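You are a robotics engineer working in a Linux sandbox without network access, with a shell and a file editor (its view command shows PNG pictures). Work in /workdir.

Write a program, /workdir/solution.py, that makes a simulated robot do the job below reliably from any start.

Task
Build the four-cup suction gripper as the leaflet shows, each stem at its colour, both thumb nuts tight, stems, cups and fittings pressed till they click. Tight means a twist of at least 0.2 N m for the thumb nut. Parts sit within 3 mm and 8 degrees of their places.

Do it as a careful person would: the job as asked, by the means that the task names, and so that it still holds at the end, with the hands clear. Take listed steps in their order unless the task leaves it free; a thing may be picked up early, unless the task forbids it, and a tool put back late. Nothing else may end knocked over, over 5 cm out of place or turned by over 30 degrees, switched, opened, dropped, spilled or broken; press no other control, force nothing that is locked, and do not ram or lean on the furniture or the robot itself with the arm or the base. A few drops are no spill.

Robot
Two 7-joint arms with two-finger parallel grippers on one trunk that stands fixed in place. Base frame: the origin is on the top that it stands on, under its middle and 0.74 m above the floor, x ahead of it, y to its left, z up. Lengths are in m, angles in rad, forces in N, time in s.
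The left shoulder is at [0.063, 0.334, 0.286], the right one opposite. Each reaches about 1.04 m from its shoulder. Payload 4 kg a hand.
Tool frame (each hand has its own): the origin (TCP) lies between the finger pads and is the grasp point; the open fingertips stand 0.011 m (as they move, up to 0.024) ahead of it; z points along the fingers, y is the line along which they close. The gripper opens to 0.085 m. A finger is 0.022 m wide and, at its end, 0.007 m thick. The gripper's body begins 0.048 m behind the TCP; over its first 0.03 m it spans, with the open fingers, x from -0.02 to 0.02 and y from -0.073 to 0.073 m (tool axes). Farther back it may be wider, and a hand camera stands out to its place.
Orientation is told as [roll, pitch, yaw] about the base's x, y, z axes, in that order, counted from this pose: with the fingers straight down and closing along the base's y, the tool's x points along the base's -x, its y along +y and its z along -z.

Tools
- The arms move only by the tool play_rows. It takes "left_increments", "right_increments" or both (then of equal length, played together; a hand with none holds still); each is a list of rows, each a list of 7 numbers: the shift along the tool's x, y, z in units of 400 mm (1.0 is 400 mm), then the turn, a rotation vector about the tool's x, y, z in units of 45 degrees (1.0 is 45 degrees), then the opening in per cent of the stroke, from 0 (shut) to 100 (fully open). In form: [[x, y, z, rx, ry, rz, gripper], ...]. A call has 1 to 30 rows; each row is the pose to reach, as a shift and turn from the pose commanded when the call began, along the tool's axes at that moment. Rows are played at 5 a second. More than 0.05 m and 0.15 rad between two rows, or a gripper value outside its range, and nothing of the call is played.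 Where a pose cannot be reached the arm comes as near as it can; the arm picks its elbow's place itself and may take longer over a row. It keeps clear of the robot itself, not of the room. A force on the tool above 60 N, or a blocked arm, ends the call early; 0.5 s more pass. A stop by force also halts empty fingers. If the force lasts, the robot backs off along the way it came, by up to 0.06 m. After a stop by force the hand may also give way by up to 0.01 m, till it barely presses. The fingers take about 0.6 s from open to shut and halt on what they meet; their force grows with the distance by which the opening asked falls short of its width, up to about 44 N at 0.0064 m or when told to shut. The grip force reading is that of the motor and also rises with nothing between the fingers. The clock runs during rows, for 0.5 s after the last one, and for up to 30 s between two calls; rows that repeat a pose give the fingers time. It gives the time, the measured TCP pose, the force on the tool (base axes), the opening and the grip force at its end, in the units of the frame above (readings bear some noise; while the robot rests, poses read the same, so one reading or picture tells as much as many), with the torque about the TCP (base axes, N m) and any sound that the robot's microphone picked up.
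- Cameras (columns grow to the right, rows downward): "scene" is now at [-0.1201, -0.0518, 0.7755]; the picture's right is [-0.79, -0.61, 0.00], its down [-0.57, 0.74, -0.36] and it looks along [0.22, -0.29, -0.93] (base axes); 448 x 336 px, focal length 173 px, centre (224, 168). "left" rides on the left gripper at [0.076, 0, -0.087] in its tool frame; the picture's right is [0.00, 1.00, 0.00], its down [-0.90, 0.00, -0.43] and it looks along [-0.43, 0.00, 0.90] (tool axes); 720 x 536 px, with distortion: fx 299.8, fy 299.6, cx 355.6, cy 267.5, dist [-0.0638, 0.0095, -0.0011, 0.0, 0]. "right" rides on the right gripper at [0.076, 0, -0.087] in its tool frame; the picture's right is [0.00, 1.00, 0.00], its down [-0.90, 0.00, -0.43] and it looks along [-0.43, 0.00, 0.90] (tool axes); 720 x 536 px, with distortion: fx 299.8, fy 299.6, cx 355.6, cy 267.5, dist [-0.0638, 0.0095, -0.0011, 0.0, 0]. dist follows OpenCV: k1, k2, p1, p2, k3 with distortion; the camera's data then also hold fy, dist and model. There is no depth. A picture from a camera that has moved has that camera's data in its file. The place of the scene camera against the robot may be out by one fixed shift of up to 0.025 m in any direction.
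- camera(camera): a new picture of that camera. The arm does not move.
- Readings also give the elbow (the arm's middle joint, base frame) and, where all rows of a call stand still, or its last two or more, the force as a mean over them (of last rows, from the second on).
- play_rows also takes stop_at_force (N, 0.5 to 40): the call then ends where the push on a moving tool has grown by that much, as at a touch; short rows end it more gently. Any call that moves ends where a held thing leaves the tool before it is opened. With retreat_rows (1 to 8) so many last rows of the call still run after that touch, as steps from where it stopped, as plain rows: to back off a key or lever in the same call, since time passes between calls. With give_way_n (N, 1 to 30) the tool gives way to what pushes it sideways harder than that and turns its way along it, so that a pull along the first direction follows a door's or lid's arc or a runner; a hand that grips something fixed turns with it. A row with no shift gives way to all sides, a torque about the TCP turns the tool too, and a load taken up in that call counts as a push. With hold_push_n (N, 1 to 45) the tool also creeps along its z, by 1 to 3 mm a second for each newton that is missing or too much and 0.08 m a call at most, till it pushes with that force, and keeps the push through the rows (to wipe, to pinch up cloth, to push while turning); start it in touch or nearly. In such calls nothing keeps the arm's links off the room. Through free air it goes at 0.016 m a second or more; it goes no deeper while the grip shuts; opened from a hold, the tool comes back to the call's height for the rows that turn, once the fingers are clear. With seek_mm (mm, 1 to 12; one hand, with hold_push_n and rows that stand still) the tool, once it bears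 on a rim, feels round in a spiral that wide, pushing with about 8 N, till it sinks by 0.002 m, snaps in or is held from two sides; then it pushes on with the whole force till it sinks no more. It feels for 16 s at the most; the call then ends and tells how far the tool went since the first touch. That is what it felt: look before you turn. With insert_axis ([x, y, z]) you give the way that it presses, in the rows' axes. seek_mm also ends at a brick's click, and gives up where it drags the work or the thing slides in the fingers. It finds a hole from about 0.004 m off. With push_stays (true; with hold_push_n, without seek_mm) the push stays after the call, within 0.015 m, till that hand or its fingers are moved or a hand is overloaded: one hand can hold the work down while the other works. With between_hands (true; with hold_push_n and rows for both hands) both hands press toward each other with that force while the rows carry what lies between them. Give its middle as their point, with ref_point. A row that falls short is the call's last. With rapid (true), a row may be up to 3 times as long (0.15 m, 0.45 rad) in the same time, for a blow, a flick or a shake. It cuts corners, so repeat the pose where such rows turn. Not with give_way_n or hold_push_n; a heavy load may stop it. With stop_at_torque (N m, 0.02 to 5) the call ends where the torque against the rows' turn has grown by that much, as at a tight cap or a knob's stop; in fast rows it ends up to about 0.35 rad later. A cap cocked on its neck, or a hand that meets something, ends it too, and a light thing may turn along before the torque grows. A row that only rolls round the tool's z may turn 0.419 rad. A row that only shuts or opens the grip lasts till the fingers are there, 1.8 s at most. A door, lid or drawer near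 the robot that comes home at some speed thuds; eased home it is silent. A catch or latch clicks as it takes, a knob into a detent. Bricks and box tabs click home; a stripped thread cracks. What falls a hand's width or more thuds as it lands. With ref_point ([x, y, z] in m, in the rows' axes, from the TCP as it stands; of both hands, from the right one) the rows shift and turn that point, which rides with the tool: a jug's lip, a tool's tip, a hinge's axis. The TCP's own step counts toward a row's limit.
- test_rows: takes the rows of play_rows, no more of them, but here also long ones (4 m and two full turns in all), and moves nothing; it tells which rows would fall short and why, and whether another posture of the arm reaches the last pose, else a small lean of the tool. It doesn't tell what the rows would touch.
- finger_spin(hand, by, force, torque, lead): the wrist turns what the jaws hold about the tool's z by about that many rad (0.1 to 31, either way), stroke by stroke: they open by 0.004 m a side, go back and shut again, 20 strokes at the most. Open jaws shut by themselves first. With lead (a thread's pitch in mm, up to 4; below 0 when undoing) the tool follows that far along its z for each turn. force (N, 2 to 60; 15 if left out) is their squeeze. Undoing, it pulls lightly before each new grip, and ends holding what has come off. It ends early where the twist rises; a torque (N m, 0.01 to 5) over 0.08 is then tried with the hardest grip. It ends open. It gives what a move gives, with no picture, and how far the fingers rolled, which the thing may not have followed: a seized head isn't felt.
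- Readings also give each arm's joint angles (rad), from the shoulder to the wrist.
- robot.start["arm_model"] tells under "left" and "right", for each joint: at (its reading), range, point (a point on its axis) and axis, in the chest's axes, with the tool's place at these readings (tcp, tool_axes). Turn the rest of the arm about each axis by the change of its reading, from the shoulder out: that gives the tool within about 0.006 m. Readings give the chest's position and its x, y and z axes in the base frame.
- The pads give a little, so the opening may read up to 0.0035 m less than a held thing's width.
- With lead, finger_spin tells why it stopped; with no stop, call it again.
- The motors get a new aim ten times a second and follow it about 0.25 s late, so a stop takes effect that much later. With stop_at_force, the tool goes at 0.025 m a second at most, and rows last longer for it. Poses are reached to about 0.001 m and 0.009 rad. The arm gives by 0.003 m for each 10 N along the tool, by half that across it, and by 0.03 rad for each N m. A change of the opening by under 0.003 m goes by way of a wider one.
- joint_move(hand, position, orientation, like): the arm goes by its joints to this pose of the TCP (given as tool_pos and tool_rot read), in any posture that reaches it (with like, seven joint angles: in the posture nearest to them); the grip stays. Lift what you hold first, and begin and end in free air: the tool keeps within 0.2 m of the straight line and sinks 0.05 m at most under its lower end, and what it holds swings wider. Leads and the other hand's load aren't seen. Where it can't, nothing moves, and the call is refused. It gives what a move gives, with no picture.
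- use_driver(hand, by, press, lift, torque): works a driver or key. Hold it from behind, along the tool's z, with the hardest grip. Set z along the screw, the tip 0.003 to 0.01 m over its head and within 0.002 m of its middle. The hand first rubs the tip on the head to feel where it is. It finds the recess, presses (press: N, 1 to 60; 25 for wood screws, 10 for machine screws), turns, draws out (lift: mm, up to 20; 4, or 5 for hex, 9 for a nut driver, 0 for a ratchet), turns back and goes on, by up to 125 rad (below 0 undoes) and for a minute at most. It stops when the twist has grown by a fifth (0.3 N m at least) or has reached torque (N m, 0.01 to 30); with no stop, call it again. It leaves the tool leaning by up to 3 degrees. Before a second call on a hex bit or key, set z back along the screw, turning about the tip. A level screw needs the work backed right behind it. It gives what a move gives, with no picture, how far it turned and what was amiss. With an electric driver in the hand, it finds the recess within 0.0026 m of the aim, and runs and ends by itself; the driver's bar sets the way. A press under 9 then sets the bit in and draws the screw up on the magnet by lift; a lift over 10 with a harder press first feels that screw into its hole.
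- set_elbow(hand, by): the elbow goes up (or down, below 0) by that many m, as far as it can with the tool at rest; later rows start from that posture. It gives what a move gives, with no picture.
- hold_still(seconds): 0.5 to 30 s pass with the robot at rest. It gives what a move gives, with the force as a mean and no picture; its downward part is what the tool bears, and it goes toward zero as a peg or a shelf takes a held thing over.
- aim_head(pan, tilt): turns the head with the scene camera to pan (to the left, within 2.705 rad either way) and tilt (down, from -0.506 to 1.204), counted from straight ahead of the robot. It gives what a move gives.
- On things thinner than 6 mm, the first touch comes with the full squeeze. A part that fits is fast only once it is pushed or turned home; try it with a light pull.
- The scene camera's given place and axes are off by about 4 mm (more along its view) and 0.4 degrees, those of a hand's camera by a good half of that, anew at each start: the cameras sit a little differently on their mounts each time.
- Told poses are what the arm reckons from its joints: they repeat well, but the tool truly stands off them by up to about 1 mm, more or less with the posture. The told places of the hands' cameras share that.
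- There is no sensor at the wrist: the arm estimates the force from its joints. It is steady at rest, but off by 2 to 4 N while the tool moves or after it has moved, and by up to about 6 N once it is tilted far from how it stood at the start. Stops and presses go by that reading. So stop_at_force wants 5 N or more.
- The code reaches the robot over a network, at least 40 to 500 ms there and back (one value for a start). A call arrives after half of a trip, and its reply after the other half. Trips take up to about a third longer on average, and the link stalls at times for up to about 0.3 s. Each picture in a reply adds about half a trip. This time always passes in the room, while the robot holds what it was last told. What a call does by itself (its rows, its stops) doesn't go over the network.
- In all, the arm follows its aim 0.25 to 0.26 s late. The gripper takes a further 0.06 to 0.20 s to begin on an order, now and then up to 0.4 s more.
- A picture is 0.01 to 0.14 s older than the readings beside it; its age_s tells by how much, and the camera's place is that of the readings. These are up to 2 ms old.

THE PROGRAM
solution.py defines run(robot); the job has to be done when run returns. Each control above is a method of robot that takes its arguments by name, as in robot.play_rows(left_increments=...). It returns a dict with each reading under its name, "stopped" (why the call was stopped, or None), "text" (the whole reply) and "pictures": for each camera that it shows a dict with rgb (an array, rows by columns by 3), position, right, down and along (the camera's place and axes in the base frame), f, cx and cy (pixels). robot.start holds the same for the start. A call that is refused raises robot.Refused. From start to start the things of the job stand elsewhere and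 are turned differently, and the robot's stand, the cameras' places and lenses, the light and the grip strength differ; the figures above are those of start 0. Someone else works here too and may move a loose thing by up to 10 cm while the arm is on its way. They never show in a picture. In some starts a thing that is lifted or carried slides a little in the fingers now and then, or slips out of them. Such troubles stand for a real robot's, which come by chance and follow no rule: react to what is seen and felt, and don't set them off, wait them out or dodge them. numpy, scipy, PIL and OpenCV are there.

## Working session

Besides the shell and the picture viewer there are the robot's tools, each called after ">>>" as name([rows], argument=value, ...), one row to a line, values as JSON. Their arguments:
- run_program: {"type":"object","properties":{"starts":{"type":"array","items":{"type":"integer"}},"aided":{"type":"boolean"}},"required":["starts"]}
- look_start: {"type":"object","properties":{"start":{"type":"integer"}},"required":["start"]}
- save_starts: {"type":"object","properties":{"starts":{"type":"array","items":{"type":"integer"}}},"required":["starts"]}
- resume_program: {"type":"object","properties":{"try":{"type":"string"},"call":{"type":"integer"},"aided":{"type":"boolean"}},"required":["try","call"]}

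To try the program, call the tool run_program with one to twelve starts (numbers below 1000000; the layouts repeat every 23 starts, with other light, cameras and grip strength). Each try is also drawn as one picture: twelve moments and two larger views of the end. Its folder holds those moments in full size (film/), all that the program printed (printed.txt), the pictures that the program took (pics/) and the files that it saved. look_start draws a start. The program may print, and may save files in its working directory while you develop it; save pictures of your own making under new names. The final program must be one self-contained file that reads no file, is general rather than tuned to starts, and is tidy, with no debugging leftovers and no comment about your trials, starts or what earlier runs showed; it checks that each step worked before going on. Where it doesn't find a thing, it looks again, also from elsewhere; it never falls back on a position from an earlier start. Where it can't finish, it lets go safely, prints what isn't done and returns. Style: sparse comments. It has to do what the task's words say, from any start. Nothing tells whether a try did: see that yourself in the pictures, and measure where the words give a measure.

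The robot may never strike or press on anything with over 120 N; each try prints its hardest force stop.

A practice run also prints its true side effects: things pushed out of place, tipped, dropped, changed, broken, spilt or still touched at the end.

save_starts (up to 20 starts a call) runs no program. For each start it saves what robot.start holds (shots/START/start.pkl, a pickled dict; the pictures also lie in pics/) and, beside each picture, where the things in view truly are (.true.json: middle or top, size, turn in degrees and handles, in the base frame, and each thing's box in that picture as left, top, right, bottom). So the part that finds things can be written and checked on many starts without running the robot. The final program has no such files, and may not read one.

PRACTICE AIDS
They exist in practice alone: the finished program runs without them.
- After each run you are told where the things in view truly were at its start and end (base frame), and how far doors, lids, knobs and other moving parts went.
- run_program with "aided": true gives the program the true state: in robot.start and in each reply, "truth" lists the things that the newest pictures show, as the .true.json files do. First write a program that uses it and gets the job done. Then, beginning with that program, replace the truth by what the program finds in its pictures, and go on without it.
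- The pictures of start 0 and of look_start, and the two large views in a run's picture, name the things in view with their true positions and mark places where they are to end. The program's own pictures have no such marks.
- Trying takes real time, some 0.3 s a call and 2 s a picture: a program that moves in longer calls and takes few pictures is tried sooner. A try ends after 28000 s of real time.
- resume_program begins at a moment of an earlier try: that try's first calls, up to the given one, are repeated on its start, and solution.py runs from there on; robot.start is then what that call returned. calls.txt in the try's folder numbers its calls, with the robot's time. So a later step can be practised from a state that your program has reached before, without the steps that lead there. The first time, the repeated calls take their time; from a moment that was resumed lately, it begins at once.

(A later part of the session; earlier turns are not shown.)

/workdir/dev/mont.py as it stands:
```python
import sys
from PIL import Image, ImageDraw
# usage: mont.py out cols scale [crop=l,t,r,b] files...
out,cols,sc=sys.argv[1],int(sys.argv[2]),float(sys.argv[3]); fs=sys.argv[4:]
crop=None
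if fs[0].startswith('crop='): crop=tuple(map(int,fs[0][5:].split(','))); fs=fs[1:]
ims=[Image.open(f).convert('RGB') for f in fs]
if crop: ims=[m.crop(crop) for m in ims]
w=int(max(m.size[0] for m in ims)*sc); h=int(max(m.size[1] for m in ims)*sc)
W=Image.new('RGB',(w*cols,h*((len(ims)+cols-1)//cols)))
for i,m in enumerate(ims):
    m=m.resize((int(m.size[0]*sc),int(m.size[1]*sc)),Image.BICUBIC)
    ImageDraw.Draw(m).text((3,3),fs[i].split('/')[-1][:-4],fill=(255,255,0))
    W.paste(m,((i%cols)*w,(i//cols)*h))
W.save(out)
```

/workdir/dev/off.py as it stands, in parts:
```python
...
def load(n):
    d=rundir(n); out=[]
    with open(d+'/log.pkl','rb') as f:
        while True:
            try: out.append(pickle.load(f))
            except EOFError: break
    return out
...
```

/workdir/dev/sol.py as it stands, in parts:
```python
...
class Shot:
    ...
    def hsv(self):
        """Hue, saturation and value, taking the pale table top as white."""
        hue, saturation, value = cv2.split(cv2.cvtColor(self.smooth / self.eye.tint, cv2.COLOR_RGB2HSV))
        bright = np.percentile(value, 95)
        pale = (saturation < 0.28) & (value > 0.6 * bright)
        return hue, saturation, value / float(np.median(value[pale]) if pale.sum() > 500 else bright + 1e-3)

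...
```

View /workdir/runs/029_start108/film.png

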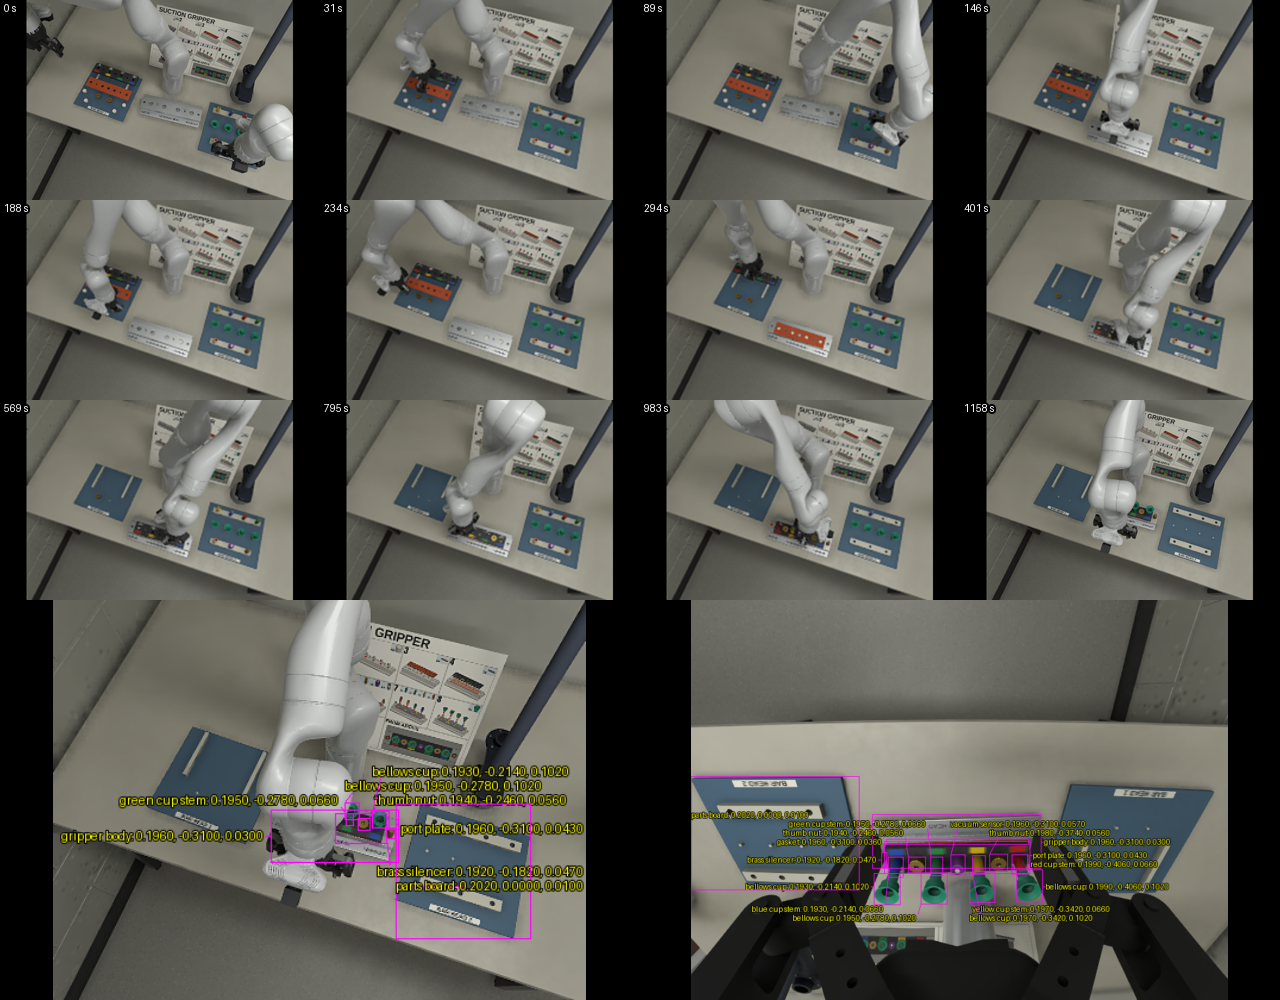

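```bash
cd /workdir && cat > /tmp/chk.py <<'E'
import sys, glob, cv2, numpy as np, json
run=sys.argv[1]; tiles=[]
for d in sorted(glob.glob(f'runs/{run}_start*')):
    fs=sorted(glob.glob(d+'/pics/*_right.png'), key=lambda f:int(f.split('/')[-1].split('_')[0]))
    pick=None
    for f in fs:
        j=json.load(open(f[:-3]+'json')); p=j.get('position')
        im=cv2.imread(f); hsv=cv2.cvtColor(im,cv2.COLOR_BGR2HSV)
        o=((hsv[...,0]<15)&(hsv[...,1]>120)&(hsv[...,2]>50)).mean()
        if o>0.08 and -0.4<p[1]<-0.2: pick=f;break
    im=cv2.imread(pick)[120:420,60:660].copy()
    cv2.putText(im,d[-3:],(5,25),0,0.8,(0,255,255),2); tiles.append(im)
while len(tiles)%3: tiles.append(tiles[0]*0)
cv2.imwrite('/tmp/m.png',np.vstack([np.hstack(tiles[i:i+3]) for i in range(0,len(tiles),3)]))
E
python3 /tmp/chk.py 029; ls runs/029_start108/pics/*_right.png | tail -9; python3 dev/mont.py /tmp/m2.png 2 1 $(ls runs/029_start108/pics/*_right.png | tail -7 | sed -n '1p;3p;5p;7p')
```

```text
runs/029_start108/pics/342_right.png
runs/029_start108/pics/352_right.png
runs/029_start108/pics/358_right.png
runs/029_start108/pics/373_right.png
runs/029_start108/pics/379_right.png
runs/029_start108/pics/393_right.png
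runs/029_start108/pics/400_right.png
runs/029_start108/pics/414_right.png
runs/029_start108/pics/420_right.png
```

View /tmp/m.png

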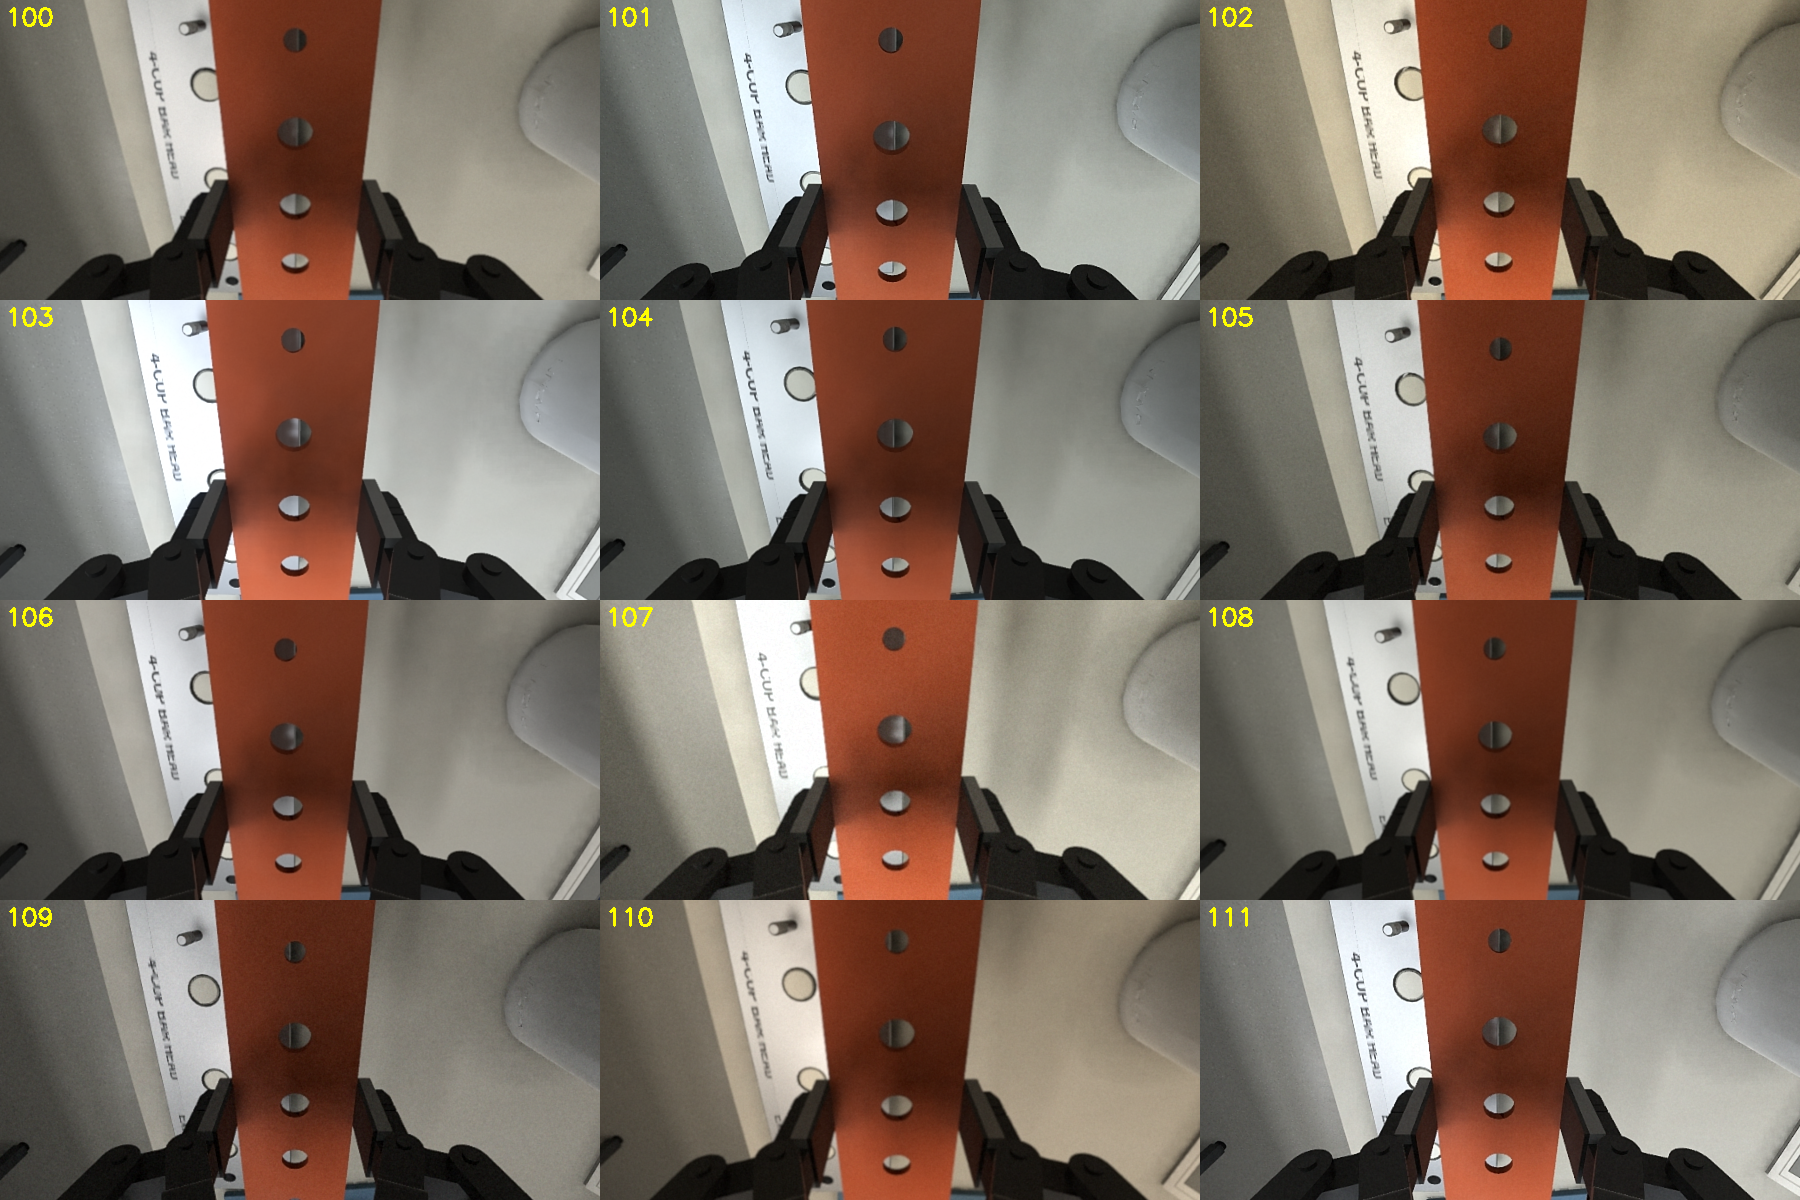

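View /tmp/m2.png

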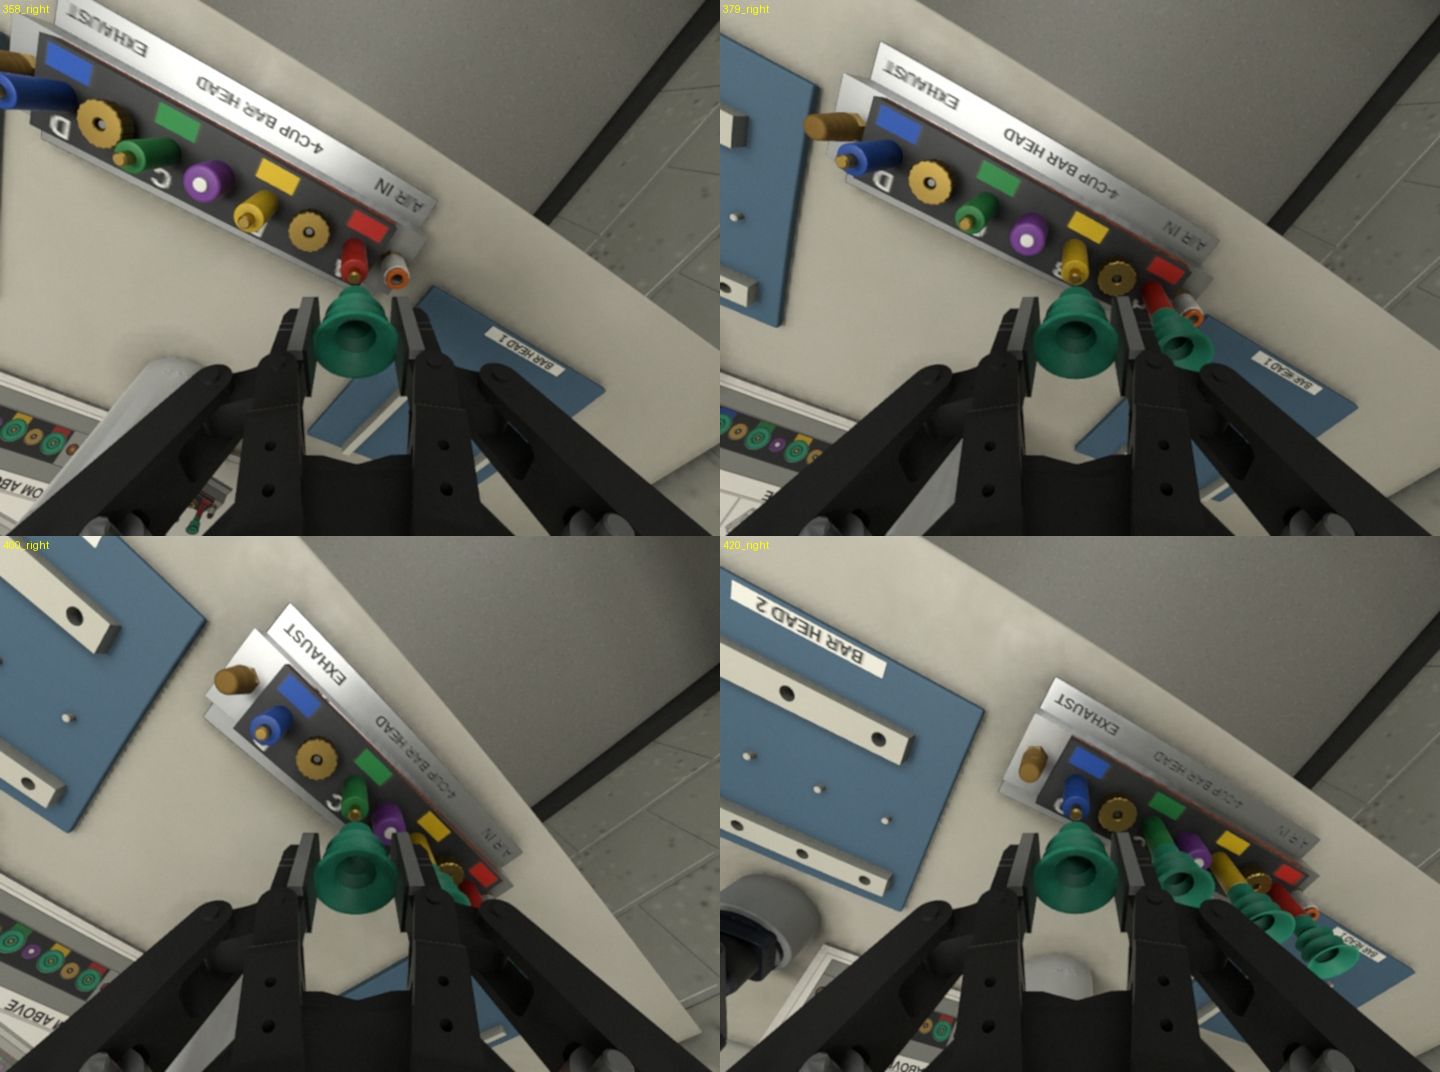

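```bash
cd /workdir && sed -i 's/pick=f;break/pick=fs[fs.index(f)-2];break/; s/\[120:420,60:660\]/[130:370,0:480]/' /tmp/chk.py && python3 /tmp/chk.py 029
```

```text
(no output)
```

View /tmp/m.png

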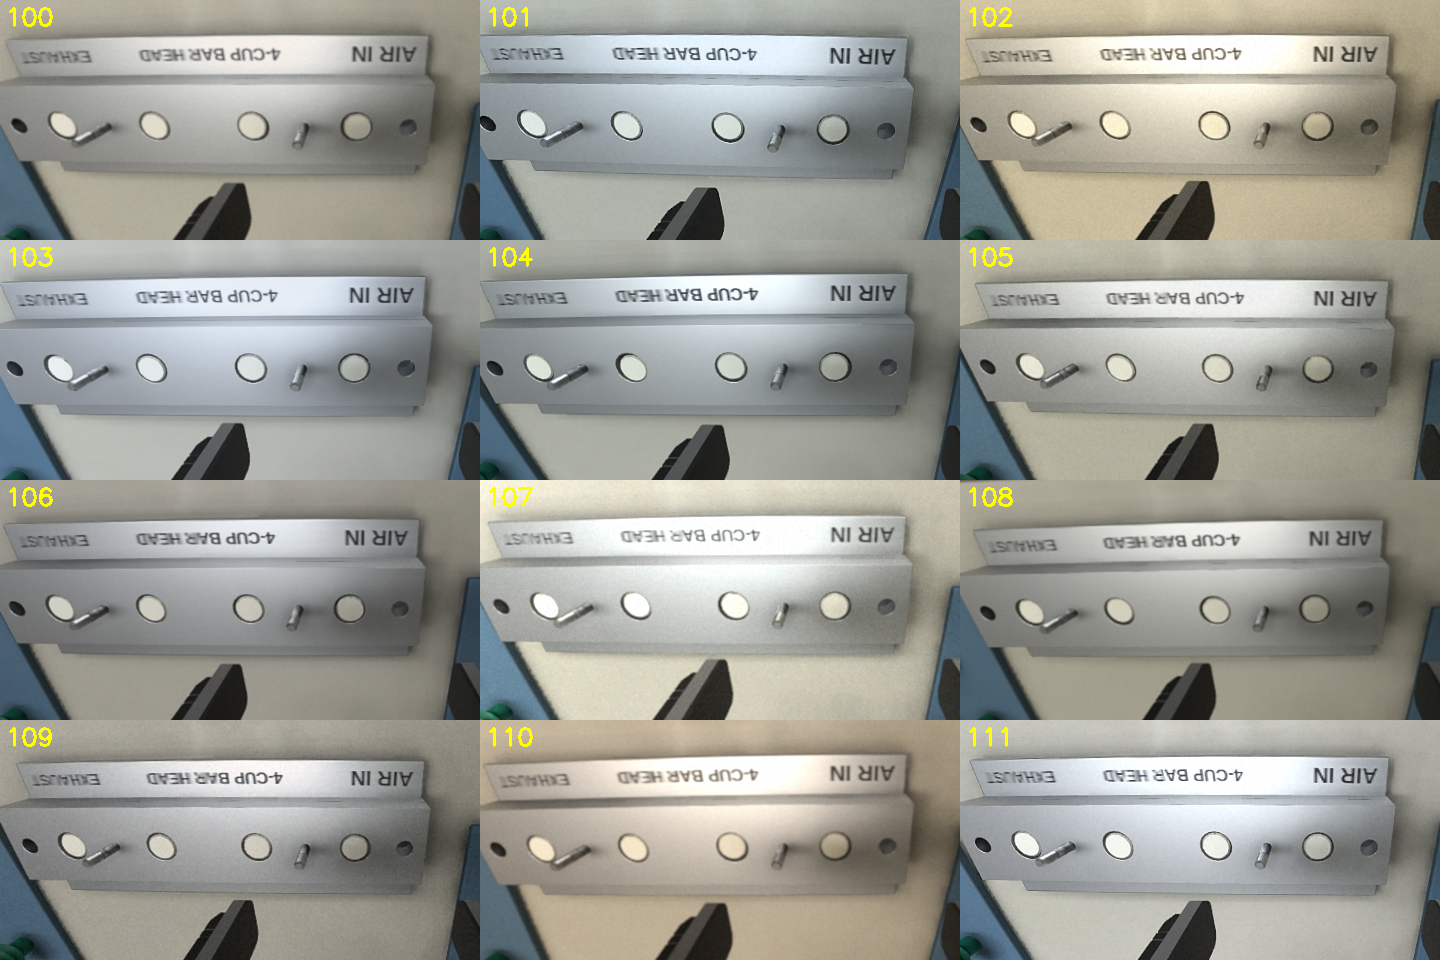

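```bash
cd /workdir && cmp solution.py dev/final_a.py
```

```text
(no output)
```

>>> run_program(starts=[112,113,114,115,116,117,118,119,120,121,122,123])

```text
start 112: the program ran to its end; ended at 1213 s after 384 calls; force stops 0; side effects: none; picture: runs/030_start112/film.png
truly, at the start (base frame, m): gripper body middle [0.197, -0.295, 0.03], turned 81.0 degrees; filter plug middle [0.208, -0.722, 0.015], turned -96.0 degrees; filter plug middle [0.254, -0.697, 0.015], turned -96.0 degrees; filter plug middle [0.27, -0.548, 0.015], turned -96.0 degrees; filter plug middle [0.231, -0.513, 0.015], turned -96.0 degrees; gasket middle [0.169, -0.612, 0.022], turned 84.0 degrees; port plate middle [0.087, -0.603, 0.025], turned 84.0 degrees; thumb nut middle [0.217, -0.647, 0.016], turned -96.0 degrees; thumb nut middle [0.224, -0.588, 0.016], turned -96.0 degrees; hose coupler middle [0.267, -0.07, 0.031], turned 90.0 degrees; vacuum sensor middle [0.267, 0.0, 0.029], turned 90.0 degrees; brass silencer middle [0.267, 0.07, 0.033], turned 90.0 degrees; green cup stem middle [0.122, 0.09, 0.038], turned 90.0 degrees; bellows cup middle [0.194, -0.09, 0.025], turned -90.0 degrees; bellows cup middle [0.194, -0.03, 0.025], turned -90.0 degrees; bellows cup middle [0.194, 0.03, 0.025], turned -90.0 degrees
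truly, at the end (base frame, m): gripper body middle [0.213, -0.301, 0.03], turned 82.0 degrees; gasket middle [0.214, -0.301, 0.037], turned 82.0 degrees; port plate middle [0.214, -0.301, 0.043], turned 82.0 degrees; thumb nut middle [0.205, -0.365, 0.056], turned -134.0 degrees; thumb nut middle [0.222, -0.238, 0.056], turned -108.0 degrees; hose coupler middle [0.196, -0.428, 0.046], turned 75.0 degrees; vacuum sensor middle [0.214, -0.301, 0.057], turned 86.0 degrees; brass silencer middle [0.23, -0.175, 0.047], turned 91.0 degrees; red cup stem middle [0.2, -0.396, 0.066], turned 71.0 degrees; yellow cup stem middle [0.209, -0.332, 0.066], turned 148.0 degrees; green cup stem middle [0.218, -0.269, 0.066], turned 143.0 degrees; blue cup stem middle [0.227, -0.206, 0.066], turned 90.0 degrees; bellows cup middle [0.2, -0.396, 0.102], turned -117.0 degrees; bellows cup middle [0.209, -0.332, 0.102], turned -103.0 degrees; bellows cup middle [0.218, -0.269, 0.102], turned -103.0 degrees; bellows cup middle [0.227, -0.206, 0.102], turned -95.0 degrees
The gripper is built.

start 113: the program ran to its end; ended at 1178 s after 394 calls; force stops 0; side effects: none; picture: runs/030_start113/film.png
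truly, at the start (base frame, m): gripper body middle [0.2, -0.301, 0.03], turned 90.0 degrees; filter plug middle [0.247, -0.725, 0.015], turned -90.0 degrees; filter plug middle [0.29, -0.695, 0.015], turned -90.0 degrees; filter plug middle [0.29, -0.545, 0.015], turned -90.0 degrees; filter plug middle [0.247, -0.515, 0.015], turned -90.0 degrees; gasket middle [0.196, -0.62, 0.022], turned 90.0 degrees; port plate middle [0.114, -0.62, 0.025], turned 90.0 degrees; thumb nut middle [0.248, -0.65, 0.016], turned -90.0 degrees; thumb nut middle [0.248, -0.59, 0.016], turned -90.0 degrees; hose coupler middle [0.278, -0.069, 0.031], turned 93.0 degrees; vacuum sensor middle [0.274, 0.001, 0.029], turned 93.0 degrees; brass silencer middle [0.271, 0.071, 0.033], turned 93.0 degrees; red cup stem middle [0.128, 0.024, 0.038], turned 93.0 degrees; yellow cup stem middle [0.134, -0.096, 0.038], turned 93.0 degrees; green cup stem middle [0.125, 0.083, 0.038], turned 93.0 degrees; blue cup stem middle [0.131, -0.036, 0.038], turned 93.0 degrees
truly, at the end (base frame, m): gripper body middle [0.215, -0.311, 0.03], turned 90.0 degrees; gasket middle [0.216, -0.312, 0.037], turned 90.0 degrees; port plate middle [0.216, -0.312, 0.043], turned 90.0 degrees; thumb nut middle [0.216, -0.375, 0.056], turned -123.0 degrees; thumb nut middle [0.215, -0.247, 0.056], turned -115.0 degrees; hose coupler middle [0.216, -0.439, 0.046], turned 81.0 degrees; vacuum sensor middle [0.216, -0.312, 0.057], turned 93.0 degrees; brass silencer middle [0.215, -0.183, 0.047], turned 94.0 degrees; red cup stem middle [0.216, -0.408, 0.066], turned 80.0 degrees; yellow cup stem middle [0.216, -0.344, 0.066], turned 155.0 degrees; green cup stem middle [0.216, -0.28, 0.066], turned 155.0 degrees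; blue cup stem middle [0.216, -0.216, 0.066], turned 93.0 degrees; bellows cup middle [0.216, -0.408, 0.102], turned -108.0 degrees; bellows cup middle [0.216, -0.344, 0.102], turned -108.0 degrees; bellows cup middle [0.216, -0.28, 0.102], turned -96.0 degrees; bellows cup middle [0.216, -0.216, 0.102], turned -77.0 degrees
The gripper is built.

start 114: the program ran to its end; ended at 1178 s after 393 calls; force stops 0; side effects: none; picture: runs/030_start114/film.png
truly, at the start (base frame, m): gripper body middle [0.196, -0.318, 0.03], turned 101.0 degrees; filter plug middle [0.247, -0.725, 0.015], turned -90.0 degrees; filter plug middle [0.29, -0.695, 0.015], turned -90.0 degrees; filter plug middle [0.29, -0.545, 0.015], turned -90.0 degrees; filter plug middle [0.247, -0.515, 0.015], turned -90.0 degrees; gasket middle [0.196, -0.62, 0.022], turned 90.0 degrees; port plate middle [0.114, -0.62, 0.025], turned 90.0 degrees; thumb nut middle [0.248, -0.65, 0.016], turned -90.0 degrees; thumb nut middle [0.248, -0.59, 0.016], turned -90.0 degrees; hose coupler middle [0.267, -0.07, 0.031], turned 90.0 degrees; vacuum sensor middle [0.267, 0.0, 0.029], turned 90.0 degrees; brass silencer middle [0.267, 0.07, 0.033], turned 90.0 degrees; red cup stem middle [0.122, 0.03, 0.038], turned 90.0 degrees; yellow cup stem middle [0.122, -0.09, 0.038], turned 90.0 degrees; green cup stem middle [0.122, 0.09, 0.038], turned 90.0 degrees; blue cup stem middle [0.122, -0.03, 0.038], turned 90.0 degrees
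truly, at the end (base frame, m): gripper body middle [0.213, -0.316, 0.03], turned 100.0 degrees; gasket middle [0.212, -0.316, 0.037], turned 100.0 degrees; port plate middle [0.212, -0.316, 0.043], turned 100.0 degrees; thumb nut middle [0.224, -0.379, 0.056], turned -107.0 degrees; thumb nut middle [0.202, -0.253, 0.056], turned -104.0 degrees; hose coupler middle [0.235, -0.442, 0.046], turned 95.0 degrees; vacuum sensor middle [0.212, -0.316, 0.057], turned 102.0 degrees; brass silencer middle [0.191, -0.19, 0.047], turned 97.0 degrees; red cup stem middle [0.229, -0.41, 0.066], turned 85.0 degrees; yellow cup stem middle [0.218, -0.347, 0.066], turned 168.0 degrees; green cup stem middle [0.207, -0.284, 0.066], turned 165.0 degrees; blue cup stem middle [0.196, -0.221, 0.066], turned 106.0 degrees; bellows cup middle [0.229, -0.41, 0.102], turned -96.0 degrees; bellows cup middle [0.218, -0.347, 0.102], turned -91.0 degrees; bellows cup middle [0.207, -0.284, 0.102], turned -85.0 degrees; bellows cup middle [0.196, -0.221, 0.102], turned -84.0 degrees
The gripper is built.

start 115: the program ran to its end; ended at 1245 s after 390 calls; force stops 0; side effects: none; picture: runs/030_start115/film.png
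truly, at the start (base frame, m): gripper body middle [0.189, -0.304, 0.03], turned 86.0 degrees; filter plug middle [0.247, -0.725, 0.015], turned -90.0 degrees; filter plug middle [0.29, -0.695, 0.015], turned -90.0 degrees; filter plug middle [0.29, -0.545, 0.015], turned -90.0 degrees; filter plug middle [0.247, -0.515, 0.015], turned -90.0 degrees; gasket middle [0.196, -0.62, 0.022], turned 90.0 degrees; port plate middle [0.114, -0.62, 0.025], turned 90.0 degrees; thumb nut middle [0.248, -0.65, 0.016], turned -90.0 degrees; thumb nut middle [0.248, -0.59, 0.016], turned -90.0 degrees; hose coupler middle [0.264, -0.074, 0.031], turned 86.0 degrees; vacuum sensor middle [0.268, -0.004, 0.029], turned 86.0 degrees; brass silencer middle [0.273, 0.066, 0.033], turned 86.0 degrees; red cup stem middle [0.126, 0.035, 0.038], turned 86.0 degrees; yellow cup stem middle [0.118, -0.084, 0.038], turned 86.0 degrees; green cup stem middle [0.13, 0.095, 0.038], turned 86.0 degrees; blue cup stem middle [0.122, -0.024, 0.038], turned 86.0 degrees
truly, at the end (base frame, m): gripper body middle [0.206, -0.308, 0.03], turned 87.0 degrees; gasket middle [0.207, -0.307, 0.037], turned 87.0 degrees; port plate middle [0.207, -0.307, 0.043], turned 87.0 degrees; thumb nut middle [0.203, -0.372, 0.056], turned -130.0 degrees; thumb nut middle [0.21, -0.244, 0.056], turned -120.0 degrees; hose coupler middle [0.199, -0.435, 0.046], turned 73.0 degrees; vacuum sensor middle [0.207, -0.307, 0.057], turned 80.0 degrees; red cup stem middle [0.202, -0.403, 0.066], turned 80.0 degrees; yellow cup stem middle [0.205, -0.339, 0.066], turned 155.0 degrees; green cup stem middle [0.208, -0.275, 0.066], turned 145.0 degrees; blue cup stem middle [0.212, -0.212, 0.066], turned 78.0 degrees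; bellows cup middle [0.202, -0.403, 0.102], turned -114.0 degrees; bellows cup middle [0.205, -0.339, 0.102], turned -106.0 degrees; bellows cup middle [0.208, -0.275, 0.102], turned -107.0 degrees; bellows cup middle [0.212, -0.212, 0.102], turned -96.0 degrees; parts board middle [0.204, 0.0, 0.01], turned 86.0 degrees
The gripper is built.

start 116: the program ran to its end; ended at 1210 s after 420 calls; force stops 0; side effects: none; picture: runs/030_start116/film.png
truly, at the start (base frame, m): gripper body middle [0.203, -0.313, 0.03], turned 97.0 degrees; filter plug middle [0.228, -0.727, 0.015], turned -93.0 degrees; filter plug middle [0.273, -0.699, 0.015], turned -93.0 degrees; filter plug middle [0.282, -0.55, 0.015], turned -93.0 degrees; filter plug middle [0.241, -0.517, 0.015], turned -93.0 degrees; gasket middle [0.184, -0.619, 0.022], turned 87.0 degrees; port plate middle [0.102, -0.614, 0.025], turned 87.0 degrees; thumb nut middle [0.234, -0.652, 0.016], turned -93.0 degrees; thumb nut middle [0.237, -0.592, 0.016], turned -93.0 degrees; hose coupler middle [0.26, -0.085, 0.031], turned 86.0 degrees; vacuum sensor middle [0.264, -0.015, 0.029], turned 86.0 degrees; brass silencer middle [0.269, 0.055, 0.033], turned 86.0 degrees; red cup stem middle [0.122, 0.024, 0.038], turned 86.0 degrees; yellow cup stem middle [0.114, -0.095, 0.038], turned 86.0 degrees; green cup stem middle [0.126, 0.084, 0.038], turned 86.0 degrees; blue cup stem middle [0.118, -0.035, 0.038], turned 86.0 degrees
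truly, at the end (base frame, m): gripper body middle [0.219, -0.318, 0.03], turned 95.0 degrees; gasket middle [0.22, -0.319, 0.037], turned 96.0 degrees; port plate middle [0.219, -0.318, 0.043], turned 95.0 degrees; thumb nut middle [0.225, -0.382, 0.056], turned -116.0 degrees; thumb nut middle [0.213, -0.254, 0.056], turned -106.0 degrees; hose coupler middle [0.231, -0.445, 0.046], turned 71.0 degrees; vacuum sensor middle [0.219, -0.318, 0.057], turned 96.0 degrees; brass silencer middle [0.207, -0.191, 0.047], turned 96.0 degrees; red cup stem middle [0.228, -0.413, 0.066], turned 78.0 degrees; yellow cup stem middle [0.222, -0.35, 0.066], turned 165.0 degrees; green cup stem middle [0.216, -0.286, 0.066], turned 164.0 degrees; blue cup stem middle [0.21, -0.222, 0.066], turned 89.0 degrees; bellows cup middle [0.228, -0.413, 0.102], turned -88.0 degrees; bellows cup middle [0.222, -0.35, 0.102], turned -96.0 degrees; bellows cup middle [0.216, -0.286, 0.102], turned -97.0 degrees; bellows cup middle [0.21, -0.222, 0.102], turned -79.0 degrees
filter plug: it slipped out of the fingers; trying again
filter plug: it slipped out of the fingers; trying again
The gripper is built.

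start 117: the program ran to its end; ended at 1174 s after 391 calls; force stops 0; side effects: none; picture: runs/030_start117/film.png
truly, at the start (base frame, m): gripper body middle [0.183, -0.319, 0.03], turned 87.0 degrees; filter plug middle [0.242, -0.721, 0.015], turned -92.0 degrees; filter plug middle [0.286, -0.693, 0.015], turned -92.0 degrees; filter plug middle [0.291, -0.543, 0.015], turned -92.0 degrees; filter plug middle [0.249, -0.512, 0.015], turned -92.0 degrees; gasket middle [0.195, -0.615, 0.022], turned 88.0 degrees; port plate middle [0.113, -0.612, 0.025], turned 88.0 degrees; thumb nut middle [0.246, -0.646, 0.016], turned -92.0 degrees; thumb nut middle [0.248, -0.587, 0.016], turned -92.0 degrees; hose coupler middle [0.264, -0.073, 0.031], turned 86.0 degrees; vacuum sensor middle [0.269, -0.003, 0.029], turned 86.0 degrees; brass silencer middle [0.274, 0.067, 0.033], turned 86.0 degrees; bellows cup middle [0.19, -0.088, 0.025], turned -94.0 degrees; bellows cup middle [0.195, -0.028, 0.025], turned -94.0 degrees; bellows cup middle [0.199, 0.032, 0.025], turned -94.0 degrees; bellows cup middle [0.203, 0.092, 0.025], turned -94.0 degrees
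truly, at the end (base frame, m): gripper body middle [0.199, -0.306, 0.03], turned 88.0 degrees; gasket middle [0.199, -0.305, 0.037], turned 88.0 degrees; port plate middle [0.199, -0.306, 0.043], turned 88.0 degrees; thumb nut middle [0.196, -0.369, 0.056], turned -132.0 degrees; thumb nut middle [0.201, -0.242, 0.056], turned -115.0 degrees; hose coupler middle [0.194, -0.433, 0.046], turned 75.0 degrees; vacuum sensor middle [0.199, -0.306, 0.057], turned 88.0 degrees; red cup stem middle [0.196, -0.402, 0.066], turned 72.0 degrees; yellow cup stem middle [0.198, -0.338, 0.066], turned 158.0 degrees; green cup stem middle [0.2, -0.274, 0.066], turned 155.0 degrees; blue cup stem middle [0.202, -0.21, 0.066], turned 89.0 degrees; bellows cup middle [0.196, -0.402, 0.102], turned -106.0 degrees; bellows cup middle [0.198, -0.338, 0.102], turned -115.0 degrees; bellows cup middle [0.2, -0.274, 0.102], turned -105.0 degrees; bellows cup middle [0.202, -0.21, 0.102], turned -94.0 degrees; parts board middle [0.201, -0.615, 0.01], turned 88.0 degrees
The gripper is built.

start 118: the program ran to its end; ended at 1216 s after 394 calls; force stops 0; side effects: none; picture: runs/030_start118/film.png
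truly, at the start (base frame, m): gripper body middle [0.218, -0.291, 0.03], turned 93.0 degrees; filter plug middle [0.238, -0.722, 0.015], turned -93.0 degrees; filter plug middle [0.283, -0.694, 0.015], turned -93.0 degrees; filter plug middle [0.29, -0.544, 0.015], turned -93.0 degrees; filter plug middle [0.248, -0.512, 0.015], turned -93.0 degrees; gasket middle [0.192, -0.615, 0.022], turned 87.0 degrees; port plate middle [0.11, -0.611, 0.025], turned 87.0 degrees; thumb nut middle [0.243, -0.647, 0.016], turned -93.0 degrees; thumb nut middle [0.246, -0.587, 0.016], turned -93.0 degrees; hose coupler middle [0.267, -0.07, 0.031], turned 90.0 degrees; vacuum sensor middle [0.267, 0.0, 0.029], turned 90.0 degrees; brass silencer middle [0.267, 0.07, 0.033], turned 90.0 degrees; red cup stem middle [0.122, 0.03, 0.038], turned 90.0 degrees; yellow cup stem middle [0.122, -0.09, 0.038], turned 90.0 degrees; green cup stem middle [0.122, 0.09, 0.038], turned 90.0 degrees; blue cup stem middle [0.122, -0.03, 0.038], turned 90.0 degrees
truly, at the end (base frame, m): gripper body middle [0.234, -0.307, 0.03], turned 92.0 degrees; gasket middle [0.235, -0.308, 0.037], turned 92.0 degrees; port plate middle [0.234, -0.306, 0.043], turned 92.0 degrees; thumb nut middle [0.236, -0.371, 0.056], turned -129.0 degrees; thumb nut middle [0.231, -0.243, 0.056], turned -110.0 degrees; hose coupler middle [0.239, -0.435, 0.046], turned 80.0 degrees; vacuum sensor middle [0.234, -0.306, 0.057], turned 89.0 degrees; brass silencer middle [0.229, -0.179, 0.047], turned 101.0 degrees; red cup stem middle [0.238, -0.402, 0.066], turned 80.0 degrees; yellow cup stem middle [0.236, -0.338, 0.066], turned 164.0 degrees; green cup stem middle [0.233, -0.274, 0.066], turned 160.0 degrees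; blue cup stem middle [0.231, -0.21, 0.066], turned 87.0 degrees; bellows cup middle [0.238, -0.402, 0.102], turned -109.0 degrees; bellows cup middle [0.236, -0.338, 0.102], turned -100.0 degrees; bellows cup middle [0.233, -0.274, 0.102], turned -97.0 degrees; bellows cup middle [0.231, -0.21, 0.102], turned -71.0 degrees
The gripper is built.

start 119: the program ran to its end; ended at 1170 s after 404 calls; force stops 0; side effects: none; picture: runs/030_start119/film.png
truly, at the start (base frame, m): gripper body middle [0.187, -0.316, 0.03], turned 94.0 degrees; filter plug middle [0.247, -0.725, 0.015], turned -90.0 degrees; filter plug middle [0.29, -0.695, 0.015], turned -90.0 degrees; filter plug middle [0.29, -0.545, 0.015], turned -90.0 degrees; filter plug middle [0.247, -0.515, 0.015], turned -90.0 degrees; gasket middle [0.196, -0.62, 0.022], turned 90.0 degrees; port plate middle [0.114, -0.62, 0.025], turned 90.0 degrees; thumb nut middle [0.248, -0.65, 0.016], turned -90.0 degrees; thumb nut middle [0.248, -0.59, 0.016], turned -90.0 degrees; hose coupler middle [0.268, -0.073, 0.031], turned 91.0 degrees; vacuum sensor middle [0.267, -0.003, 0.029], turned 91.0 degrees; brass silencer middle [0.265, 0.067, 0.033], turned 91.0 degrees; red cup stem middle [0.121, 0.023, 0.038], turned 91.0 degrees; yellow cup stem middle [0.124, -0.097, 0.038], turned 91.0 degrees; green cup stem middle [0.119, 0.083, 0.038], turned 91.0 degrees; blue cup stem middle [0.122, -0.037, 0.038], turned 91.0 degrees
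truly, at the end (base frame, m): gripper body middle [0.201, -0.313, 0.03], turned 92.0 degrees; gasket middle [0.201, -0.313, 0.037], turned 92.0 degrees; port plate middle [0.201, -0.312, 0.043], turned 92.0 degrees; thumb nut middle [0.204, -0.377, 0.056], turned -178.0 degrees; thumb nut middle [0.199, -0.249, 0.056], turned -109.0 degrees; hose coupler middle [0.206, -0.44, 0.046], turned 66.0 degrees; vacuum sensor middle [0.201, -0.312, 0.057], turned 87.0 degrees; brass silencer middle [0.196, -0.185, 0.047], turned 99.0 degrees; red cup stem middle [0.205, -0.408, 0.066], turned 81.0 degrees; yellow cup stem middle [0.203, -0.344, 0.066], turned 156.0 degrees; green cup stem middle [0.2, -0.28, 0.066], turned 164.0 degrees; blue cup stem middle [0.197, -0.216, 0.066], turned 88.0 degrees; bellows cup middle [0.205, -0.408, 0.102], turned -104.0 degrees; bellows cup middle [0.203, -0.344, 0.102], turned -109.0 degrees; bellows cup middle [0.2, -0.28, 0.102], turned -92.0 degrees; bellows cup middle [0.197, -0.216, 0.102], turned -85.0 degrees
filter plug: it slipped out of the fingers; trying again
The gripper is built.

start 120: the program ran to its end; ended at 1362 s after 448 calls; force stops 0; side effects: none; picture: runs/030_start120/film.png
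truly, at the start (base frame, m): gripper body middle [0.209, -0.324, 0.03], turned 94.0 degrees; filter plug middle [0.247, -0.725, 0.015], turned -90.0 degrees; filter plug middle [0.29, -0.695, 0.015], turned -90.0 degrees; filter plug middle [0.29, -0.545, 0.015], turned -90.0 degrees; filter plug middle [0.247, -0.515, 0.015], turned -90.0 degrees; gasket middle [0.196, -0.62, 0.022], turned 90.0 degrees; port plate middle [0.114, -0.62, 0.025], turned 90.0 degrees; thumb nut middle [0.248, -0.65, 0.016], turned -90.0 degrees; thumb nut middle [0.248, -0.59, 0.016], turned -90.0 degrees; hose coupler middle [0.255, -0.071, 0.031], turned 84.0 degrees; vacuum sensor middle [0.262, -0.001, 0.029], turned 84.0 degrees; brass silencer middle [0.27, 0.068, 0.033], turned 84.0 degrees; bellows cup middle [0.18, -0.083, 0.025], turned -96.0 degrees; bellows cup middle [0.187, -0.023, 0.025], turned -96.0 degrees; bellows cup middle [0.193, 0.036, 0.025], turned -96.0 degrees; bellows cup middle [0.199, 0.096, 0.025], turned -96.0 degrees
truly, at the end (base frame, m): gripper body middle [0.225, -0.309, 0.03], turned 93.0 degrees; gasket middle [0.225, -0.309, 0.037], turned 92.0 degrees; port plate middle [0.224, -0.308, 0.043], turned 92.0 degrees; thumb nut middle [0.228, -0.373, 0.056], turned -119.0 degrees; thumb nut middle [0.222, -0.245, 0.056], turned -102.0 degrees; vacuum sensor middle [0.224, -0.308, 0.057], turned 87.0 degrees; brass silencer middle [0.219, -0.181, 0.047], turned 88.0 degrees; red cup stem middle [0.228, -0.404, 0.066], turned 73.0 degrees; yellow cup stem middle [0.226, -0.34, 0.066], turned 155.0 degrees; green cup stem middle [0.223, -0.276, 0.066], turned 149.0 degrees; blue cup stem middle [0.22, -0.212, 0.066], turned 87.0 degrees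; bellows cup middle [0.228, -0.404, 0.102], turned -109.0 degrees; bellows cup middle [0.226, -0.34, 0.102], turned -97.0 degrees; bellows cup middle [0.223, -0.276, 0.102], turned -102.0 degrees; bellows cup middle [0.22, -0.212, 0.102], turned -99.0 degrees; parts board middle [0.202, -0.62, 0.01], turned 90.0 degrees
hose coupler: it slipped out of the fingers; trying again
hose coupler: it slipped out of the fingers; trying again
The gripper is built.

start 121: the program ran to its end; ended at 2390 s after 848 calls; force stops 0; side effects: none; picture: runs/030_start121/film.png
truly, at the start (base frame, m): gripper body middle [0.216, -0.317, 0.03], turned 71.0 degrees; filter plug middle [0.247, -0.725, 0.015], turned -90.0 degrees; filter plug middle [0.29, -0.695, 0.015], turned -90.0 degrees; filter plug middle [0.29, -0.545, 0.015], turned -90.0 degrees; filter plug middle [0.247, -0.515, 0.015], turned -90.0 degrees; gasket middle [0.196, -0.62, 0.022], turned 90.0 degrees; port plate middle [0.114, -0.62, 0.025], turned 90.0 degrees; thumb nut middle [0.248, -0.65, 0.016], turned -90.0 degrees; thumb nut middle [0.248, -0.59, 0.016], turned -90.0 degrees; hose coupler middle [0.274, -0.081, 0.031], turned 90.0 degrees; vacuum sensor middle [0.274, -0.011, 0.029], turned 90.0 degrees; brass silencer middle [0.273, 0.059, 0.033], turned 90.0 degrees; red cup stem middle [0.129, 0.018, 0.038], turned 90.0 degrees; yellow cup stem middle [0.129, -0.102, 0.038], turned 90.0 degrees; green cup stem middle [0.128, 0.078, 0.038], turned 90.0 degrees; blue cup stem middle [0.129, -0.042, 0.038], turned 90.0 degrees
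truly, at the end (base frame, m): gripper body middle [0.235, -0.309, 0.03], turned 72.0 degrees; filter plug middle [0.266, -0.22, 0.027], turned -63.0 degrees; gasket middle [0.235, -0.31, 0.037], turned 72.0 degrees; port plate middle [0.236, -0.309, 0.043], turned 72.0 degrees; thumb nut middle [0.215, -0.37, 0.056], turned -145.0 degrees; thumb nut middle [0.255, -0.249, 0.056], turned -131.0 degrees; hose coupler middle [0.195, -0.431, 0.046], turned 63.0 degrees; vacuum sensor middle [0.236, -0.309, 0.057], turned 69.0 degrees; brass silencer middle [0.275, -0.188, 0.047], turned 75.0 degrees; red cup stem middle [0.206, -0.4, 0.066], turned 60.0 degrees; yellow cup stem middle [0.226, -0.339, 0.066], turned 134.0 degrees; green cup stem middle [0.246, -0.279, 0.066], turned 146.0 degrees; blue cup stem middle [0.266, -0.218, 0.066], turned 76.0 degrees; bellows cup middle [0.206, -0.4, 0.102], turned -118.0 degrees; bellows cup middle [0.226, -0.339, 0.102], turned -130.0 degrees; bellows cup middle [0.246, -0.279, 0.102], turned -115.0 degrees
filter plug: it slipped out of the fingers; trying again
filter plug: there is no room for the fingers; trying again
filter plug: it is not where it was; trying again
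filter plug: there is no room for the fingers; trying again
filter plug: there is no room for the fingers; trying again
something came loose: pressing the yellow stem again
The gripper is built.

start 122: the program ran to its end; ended at 1128 s after 401 calls; force stops 0; side effects: none; picture: runs/030_start122/film.png
truly, at the start (base frame, m): gripper body middle [0.188, -0.321, 0.03], turned 88.0 degrees; filter plug middle [0.247, -0.725, 0.015], turned -90.0 degrees; filter plug middle [0.29, -0.695, 0.015], turned -90.0 degrees; filter plug middle [0.29, -0.545, 0.015], turned -90.0 degrees; filter plug middle [0.247, -0.515, 0.015], turned -90.0 degrees; gasket middle [0.196, -0.62, 0.022], turned 90.0 degrees; port plate middle [0.114, -0.62, 0.025], turned 90.0 degrees; thumb nut middle [0.248, -0.65, 0.016], turned -90.0 degrees; thumb nut middle [0.248, -0.59, 0.016], turned -90.0 degrees; hose coupler middle [0.267, -0.07, 0.031], turned 90.0 degrees; vacuum sensor middle [0.267, 0.0, 0.029], turned 90.0 degrees; brass silencer middle [0.267, 0.07, 0.033], turned 90.0 degrees; red cup stem middle [0.122, 0.03, 0.038], turned 90.0 degrees; green cup stem middle [0.122, 0.09, 0.038], turned 90.0 degrees; bellows cup middle [0.194, -0.09, 0.025], turned -90.0 degrees; bellows cup middle [0.194, -0.03, 0.025], turned -90.0 degrees
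truly, at the end (base frame, m): gripper body middle [0.203, -0.308, 0.03], turned 89.0 degrees; gasket middle [0.204, -0.308, 0.037], turned 89.0 degrees; port plate middle [0.204, -0.307, 0.043], turned 89.0 degrees; thumb nut middle [0.202, -0.372, 0.056], turned -123.0 degrees; thumb nut middle [0.205, -0.244, 0.056], turned -110.0 degrees; hose coupler middle [0.2, -0.436, 0.046], turned 69.0 degrees; vacuum sensor middle [0.204, -0.307, 0.057], turned 84.0 degrees; red cup stem middle [0.202, -0.403, 0.066], turned 79.0 degrees; yellow cup stem middle [0.203, -0.339, 0.066], turned 157.0 degrees; green cup stem middle [0.205, -0.275, 0.066], turned 151.0 degrees; blue cup stem middle [0.206, -0.211, 0.066], turned 92.0 degrees; bellows cup middle [0.202, -0.403, 0.102], turned -113.0 degrees; bellows cup middle [0.203, -0.339, 0.102], turned -97.0 degrees; bellows cup middle [0.205, -0.275, 0.102], turned -96.0 degrees; bellows cup middle [0.206, -0.211, 0.102], turned -75.0 degrees; parts board middle [0.202, 0.0, 0.01], turned 90.0 degrees
The gripper is built.

start 123: the program ran to its end; ended at 1117 s after 392 calls; force stops 0; side effects: none; picture: runs/030_start123/film.png
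truly, at the start (base frame, m): gripper body middle [0.208, -0.311, 0.03], turned 99.0 degrees; filter plug middle [0.247, -0.725, 0.015], turned -90.0 degrees; filter plug middle [0.29, -0.695, 0.015], turned -90.0 degrees; filter plug middle [0.29, -0.545, 0.015], turned -90.0 degrees; filter plug middle [0.247, -0.515, 0.015], turned -90.0 degrees; gasket middle [0.196, -0.62, 0.022], turned 90.0 degrees; port plate middle [0.114, -0.62, 0.025], turned 90.0 degrees; thumb nut middle [0.248, -0.65, 0.016], turned -90.0 degrees; thumb nut middle [0.248, -0.59, 0.016], turned -90.0 degrees; hose coupler middle [0.267, -0.07, 0.031], turned 90.0 degrees; vacuum sensor middle [0.267, 0.0, 0.029], turned 90.0 degrees; brass silencer middle [0.267, 0.07, 0.033], turned 90.0 degrees; red cup stem middle [0.122, 0.03, 0.038], turned 90.0 degrees; yellow cup stem middle [0.122, -0.09, 0.038], turned 90.0 degrees; green cup stem middle [0.122, 0.09, 0.038], turned 90.0 degrees; blue cup stem middle [0.122, -0.03, 0.038], turned 90.0 degrees
truly, at the end (base frame, m): gripper body middle [0.224, -0.313, 0.03], turned 98.0 degrees; gasket middle [0.224, -0.314, 0.036], turned 98.0 degrees; port plate middle [0.224, -0.313, 0.043], turned 98.0 degrees; thumb nut middle [0.233, -0.376, 0.056], turned -117.0 degrees; thumb nut middle [0.215, -0.25, 0.056], turned -109.0 degrees; hose coupler middle [0.241, -0.44, 0.046], turned 92.0 degrees; vacuum sensor middle [0.224, -0.313, 0.057], turned 99.0 degrees; brass silencer middle [0.207, -0.186, 0.047], turned 104.0 degrees; red cup stem middle [0.237, -0.408, 0.066], turned 95.0 degrees; yellow cup stem middle [0.228, -0.345, 0.066], turned 165.0 degrees; green cup stem middle [0.22, -0.281, 0.066], turned 170.0 degrees;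 blue cup stem middle [0.211, -0.218, 0.066], turned 99.0 degrees; bellows cup middle [0.237, -0.408, 0.102], turned -105.0 degrees; bellows cup middle [0.228, -0.345, 0.102], turned -98.0 degrees; bellows cup middle [0.22, -0.281, 0.102], turned -89.0 degrees; bellows cup middle [0.211, -0.218, 0.102], turned -82.0 degrees
The gripper is built.
```

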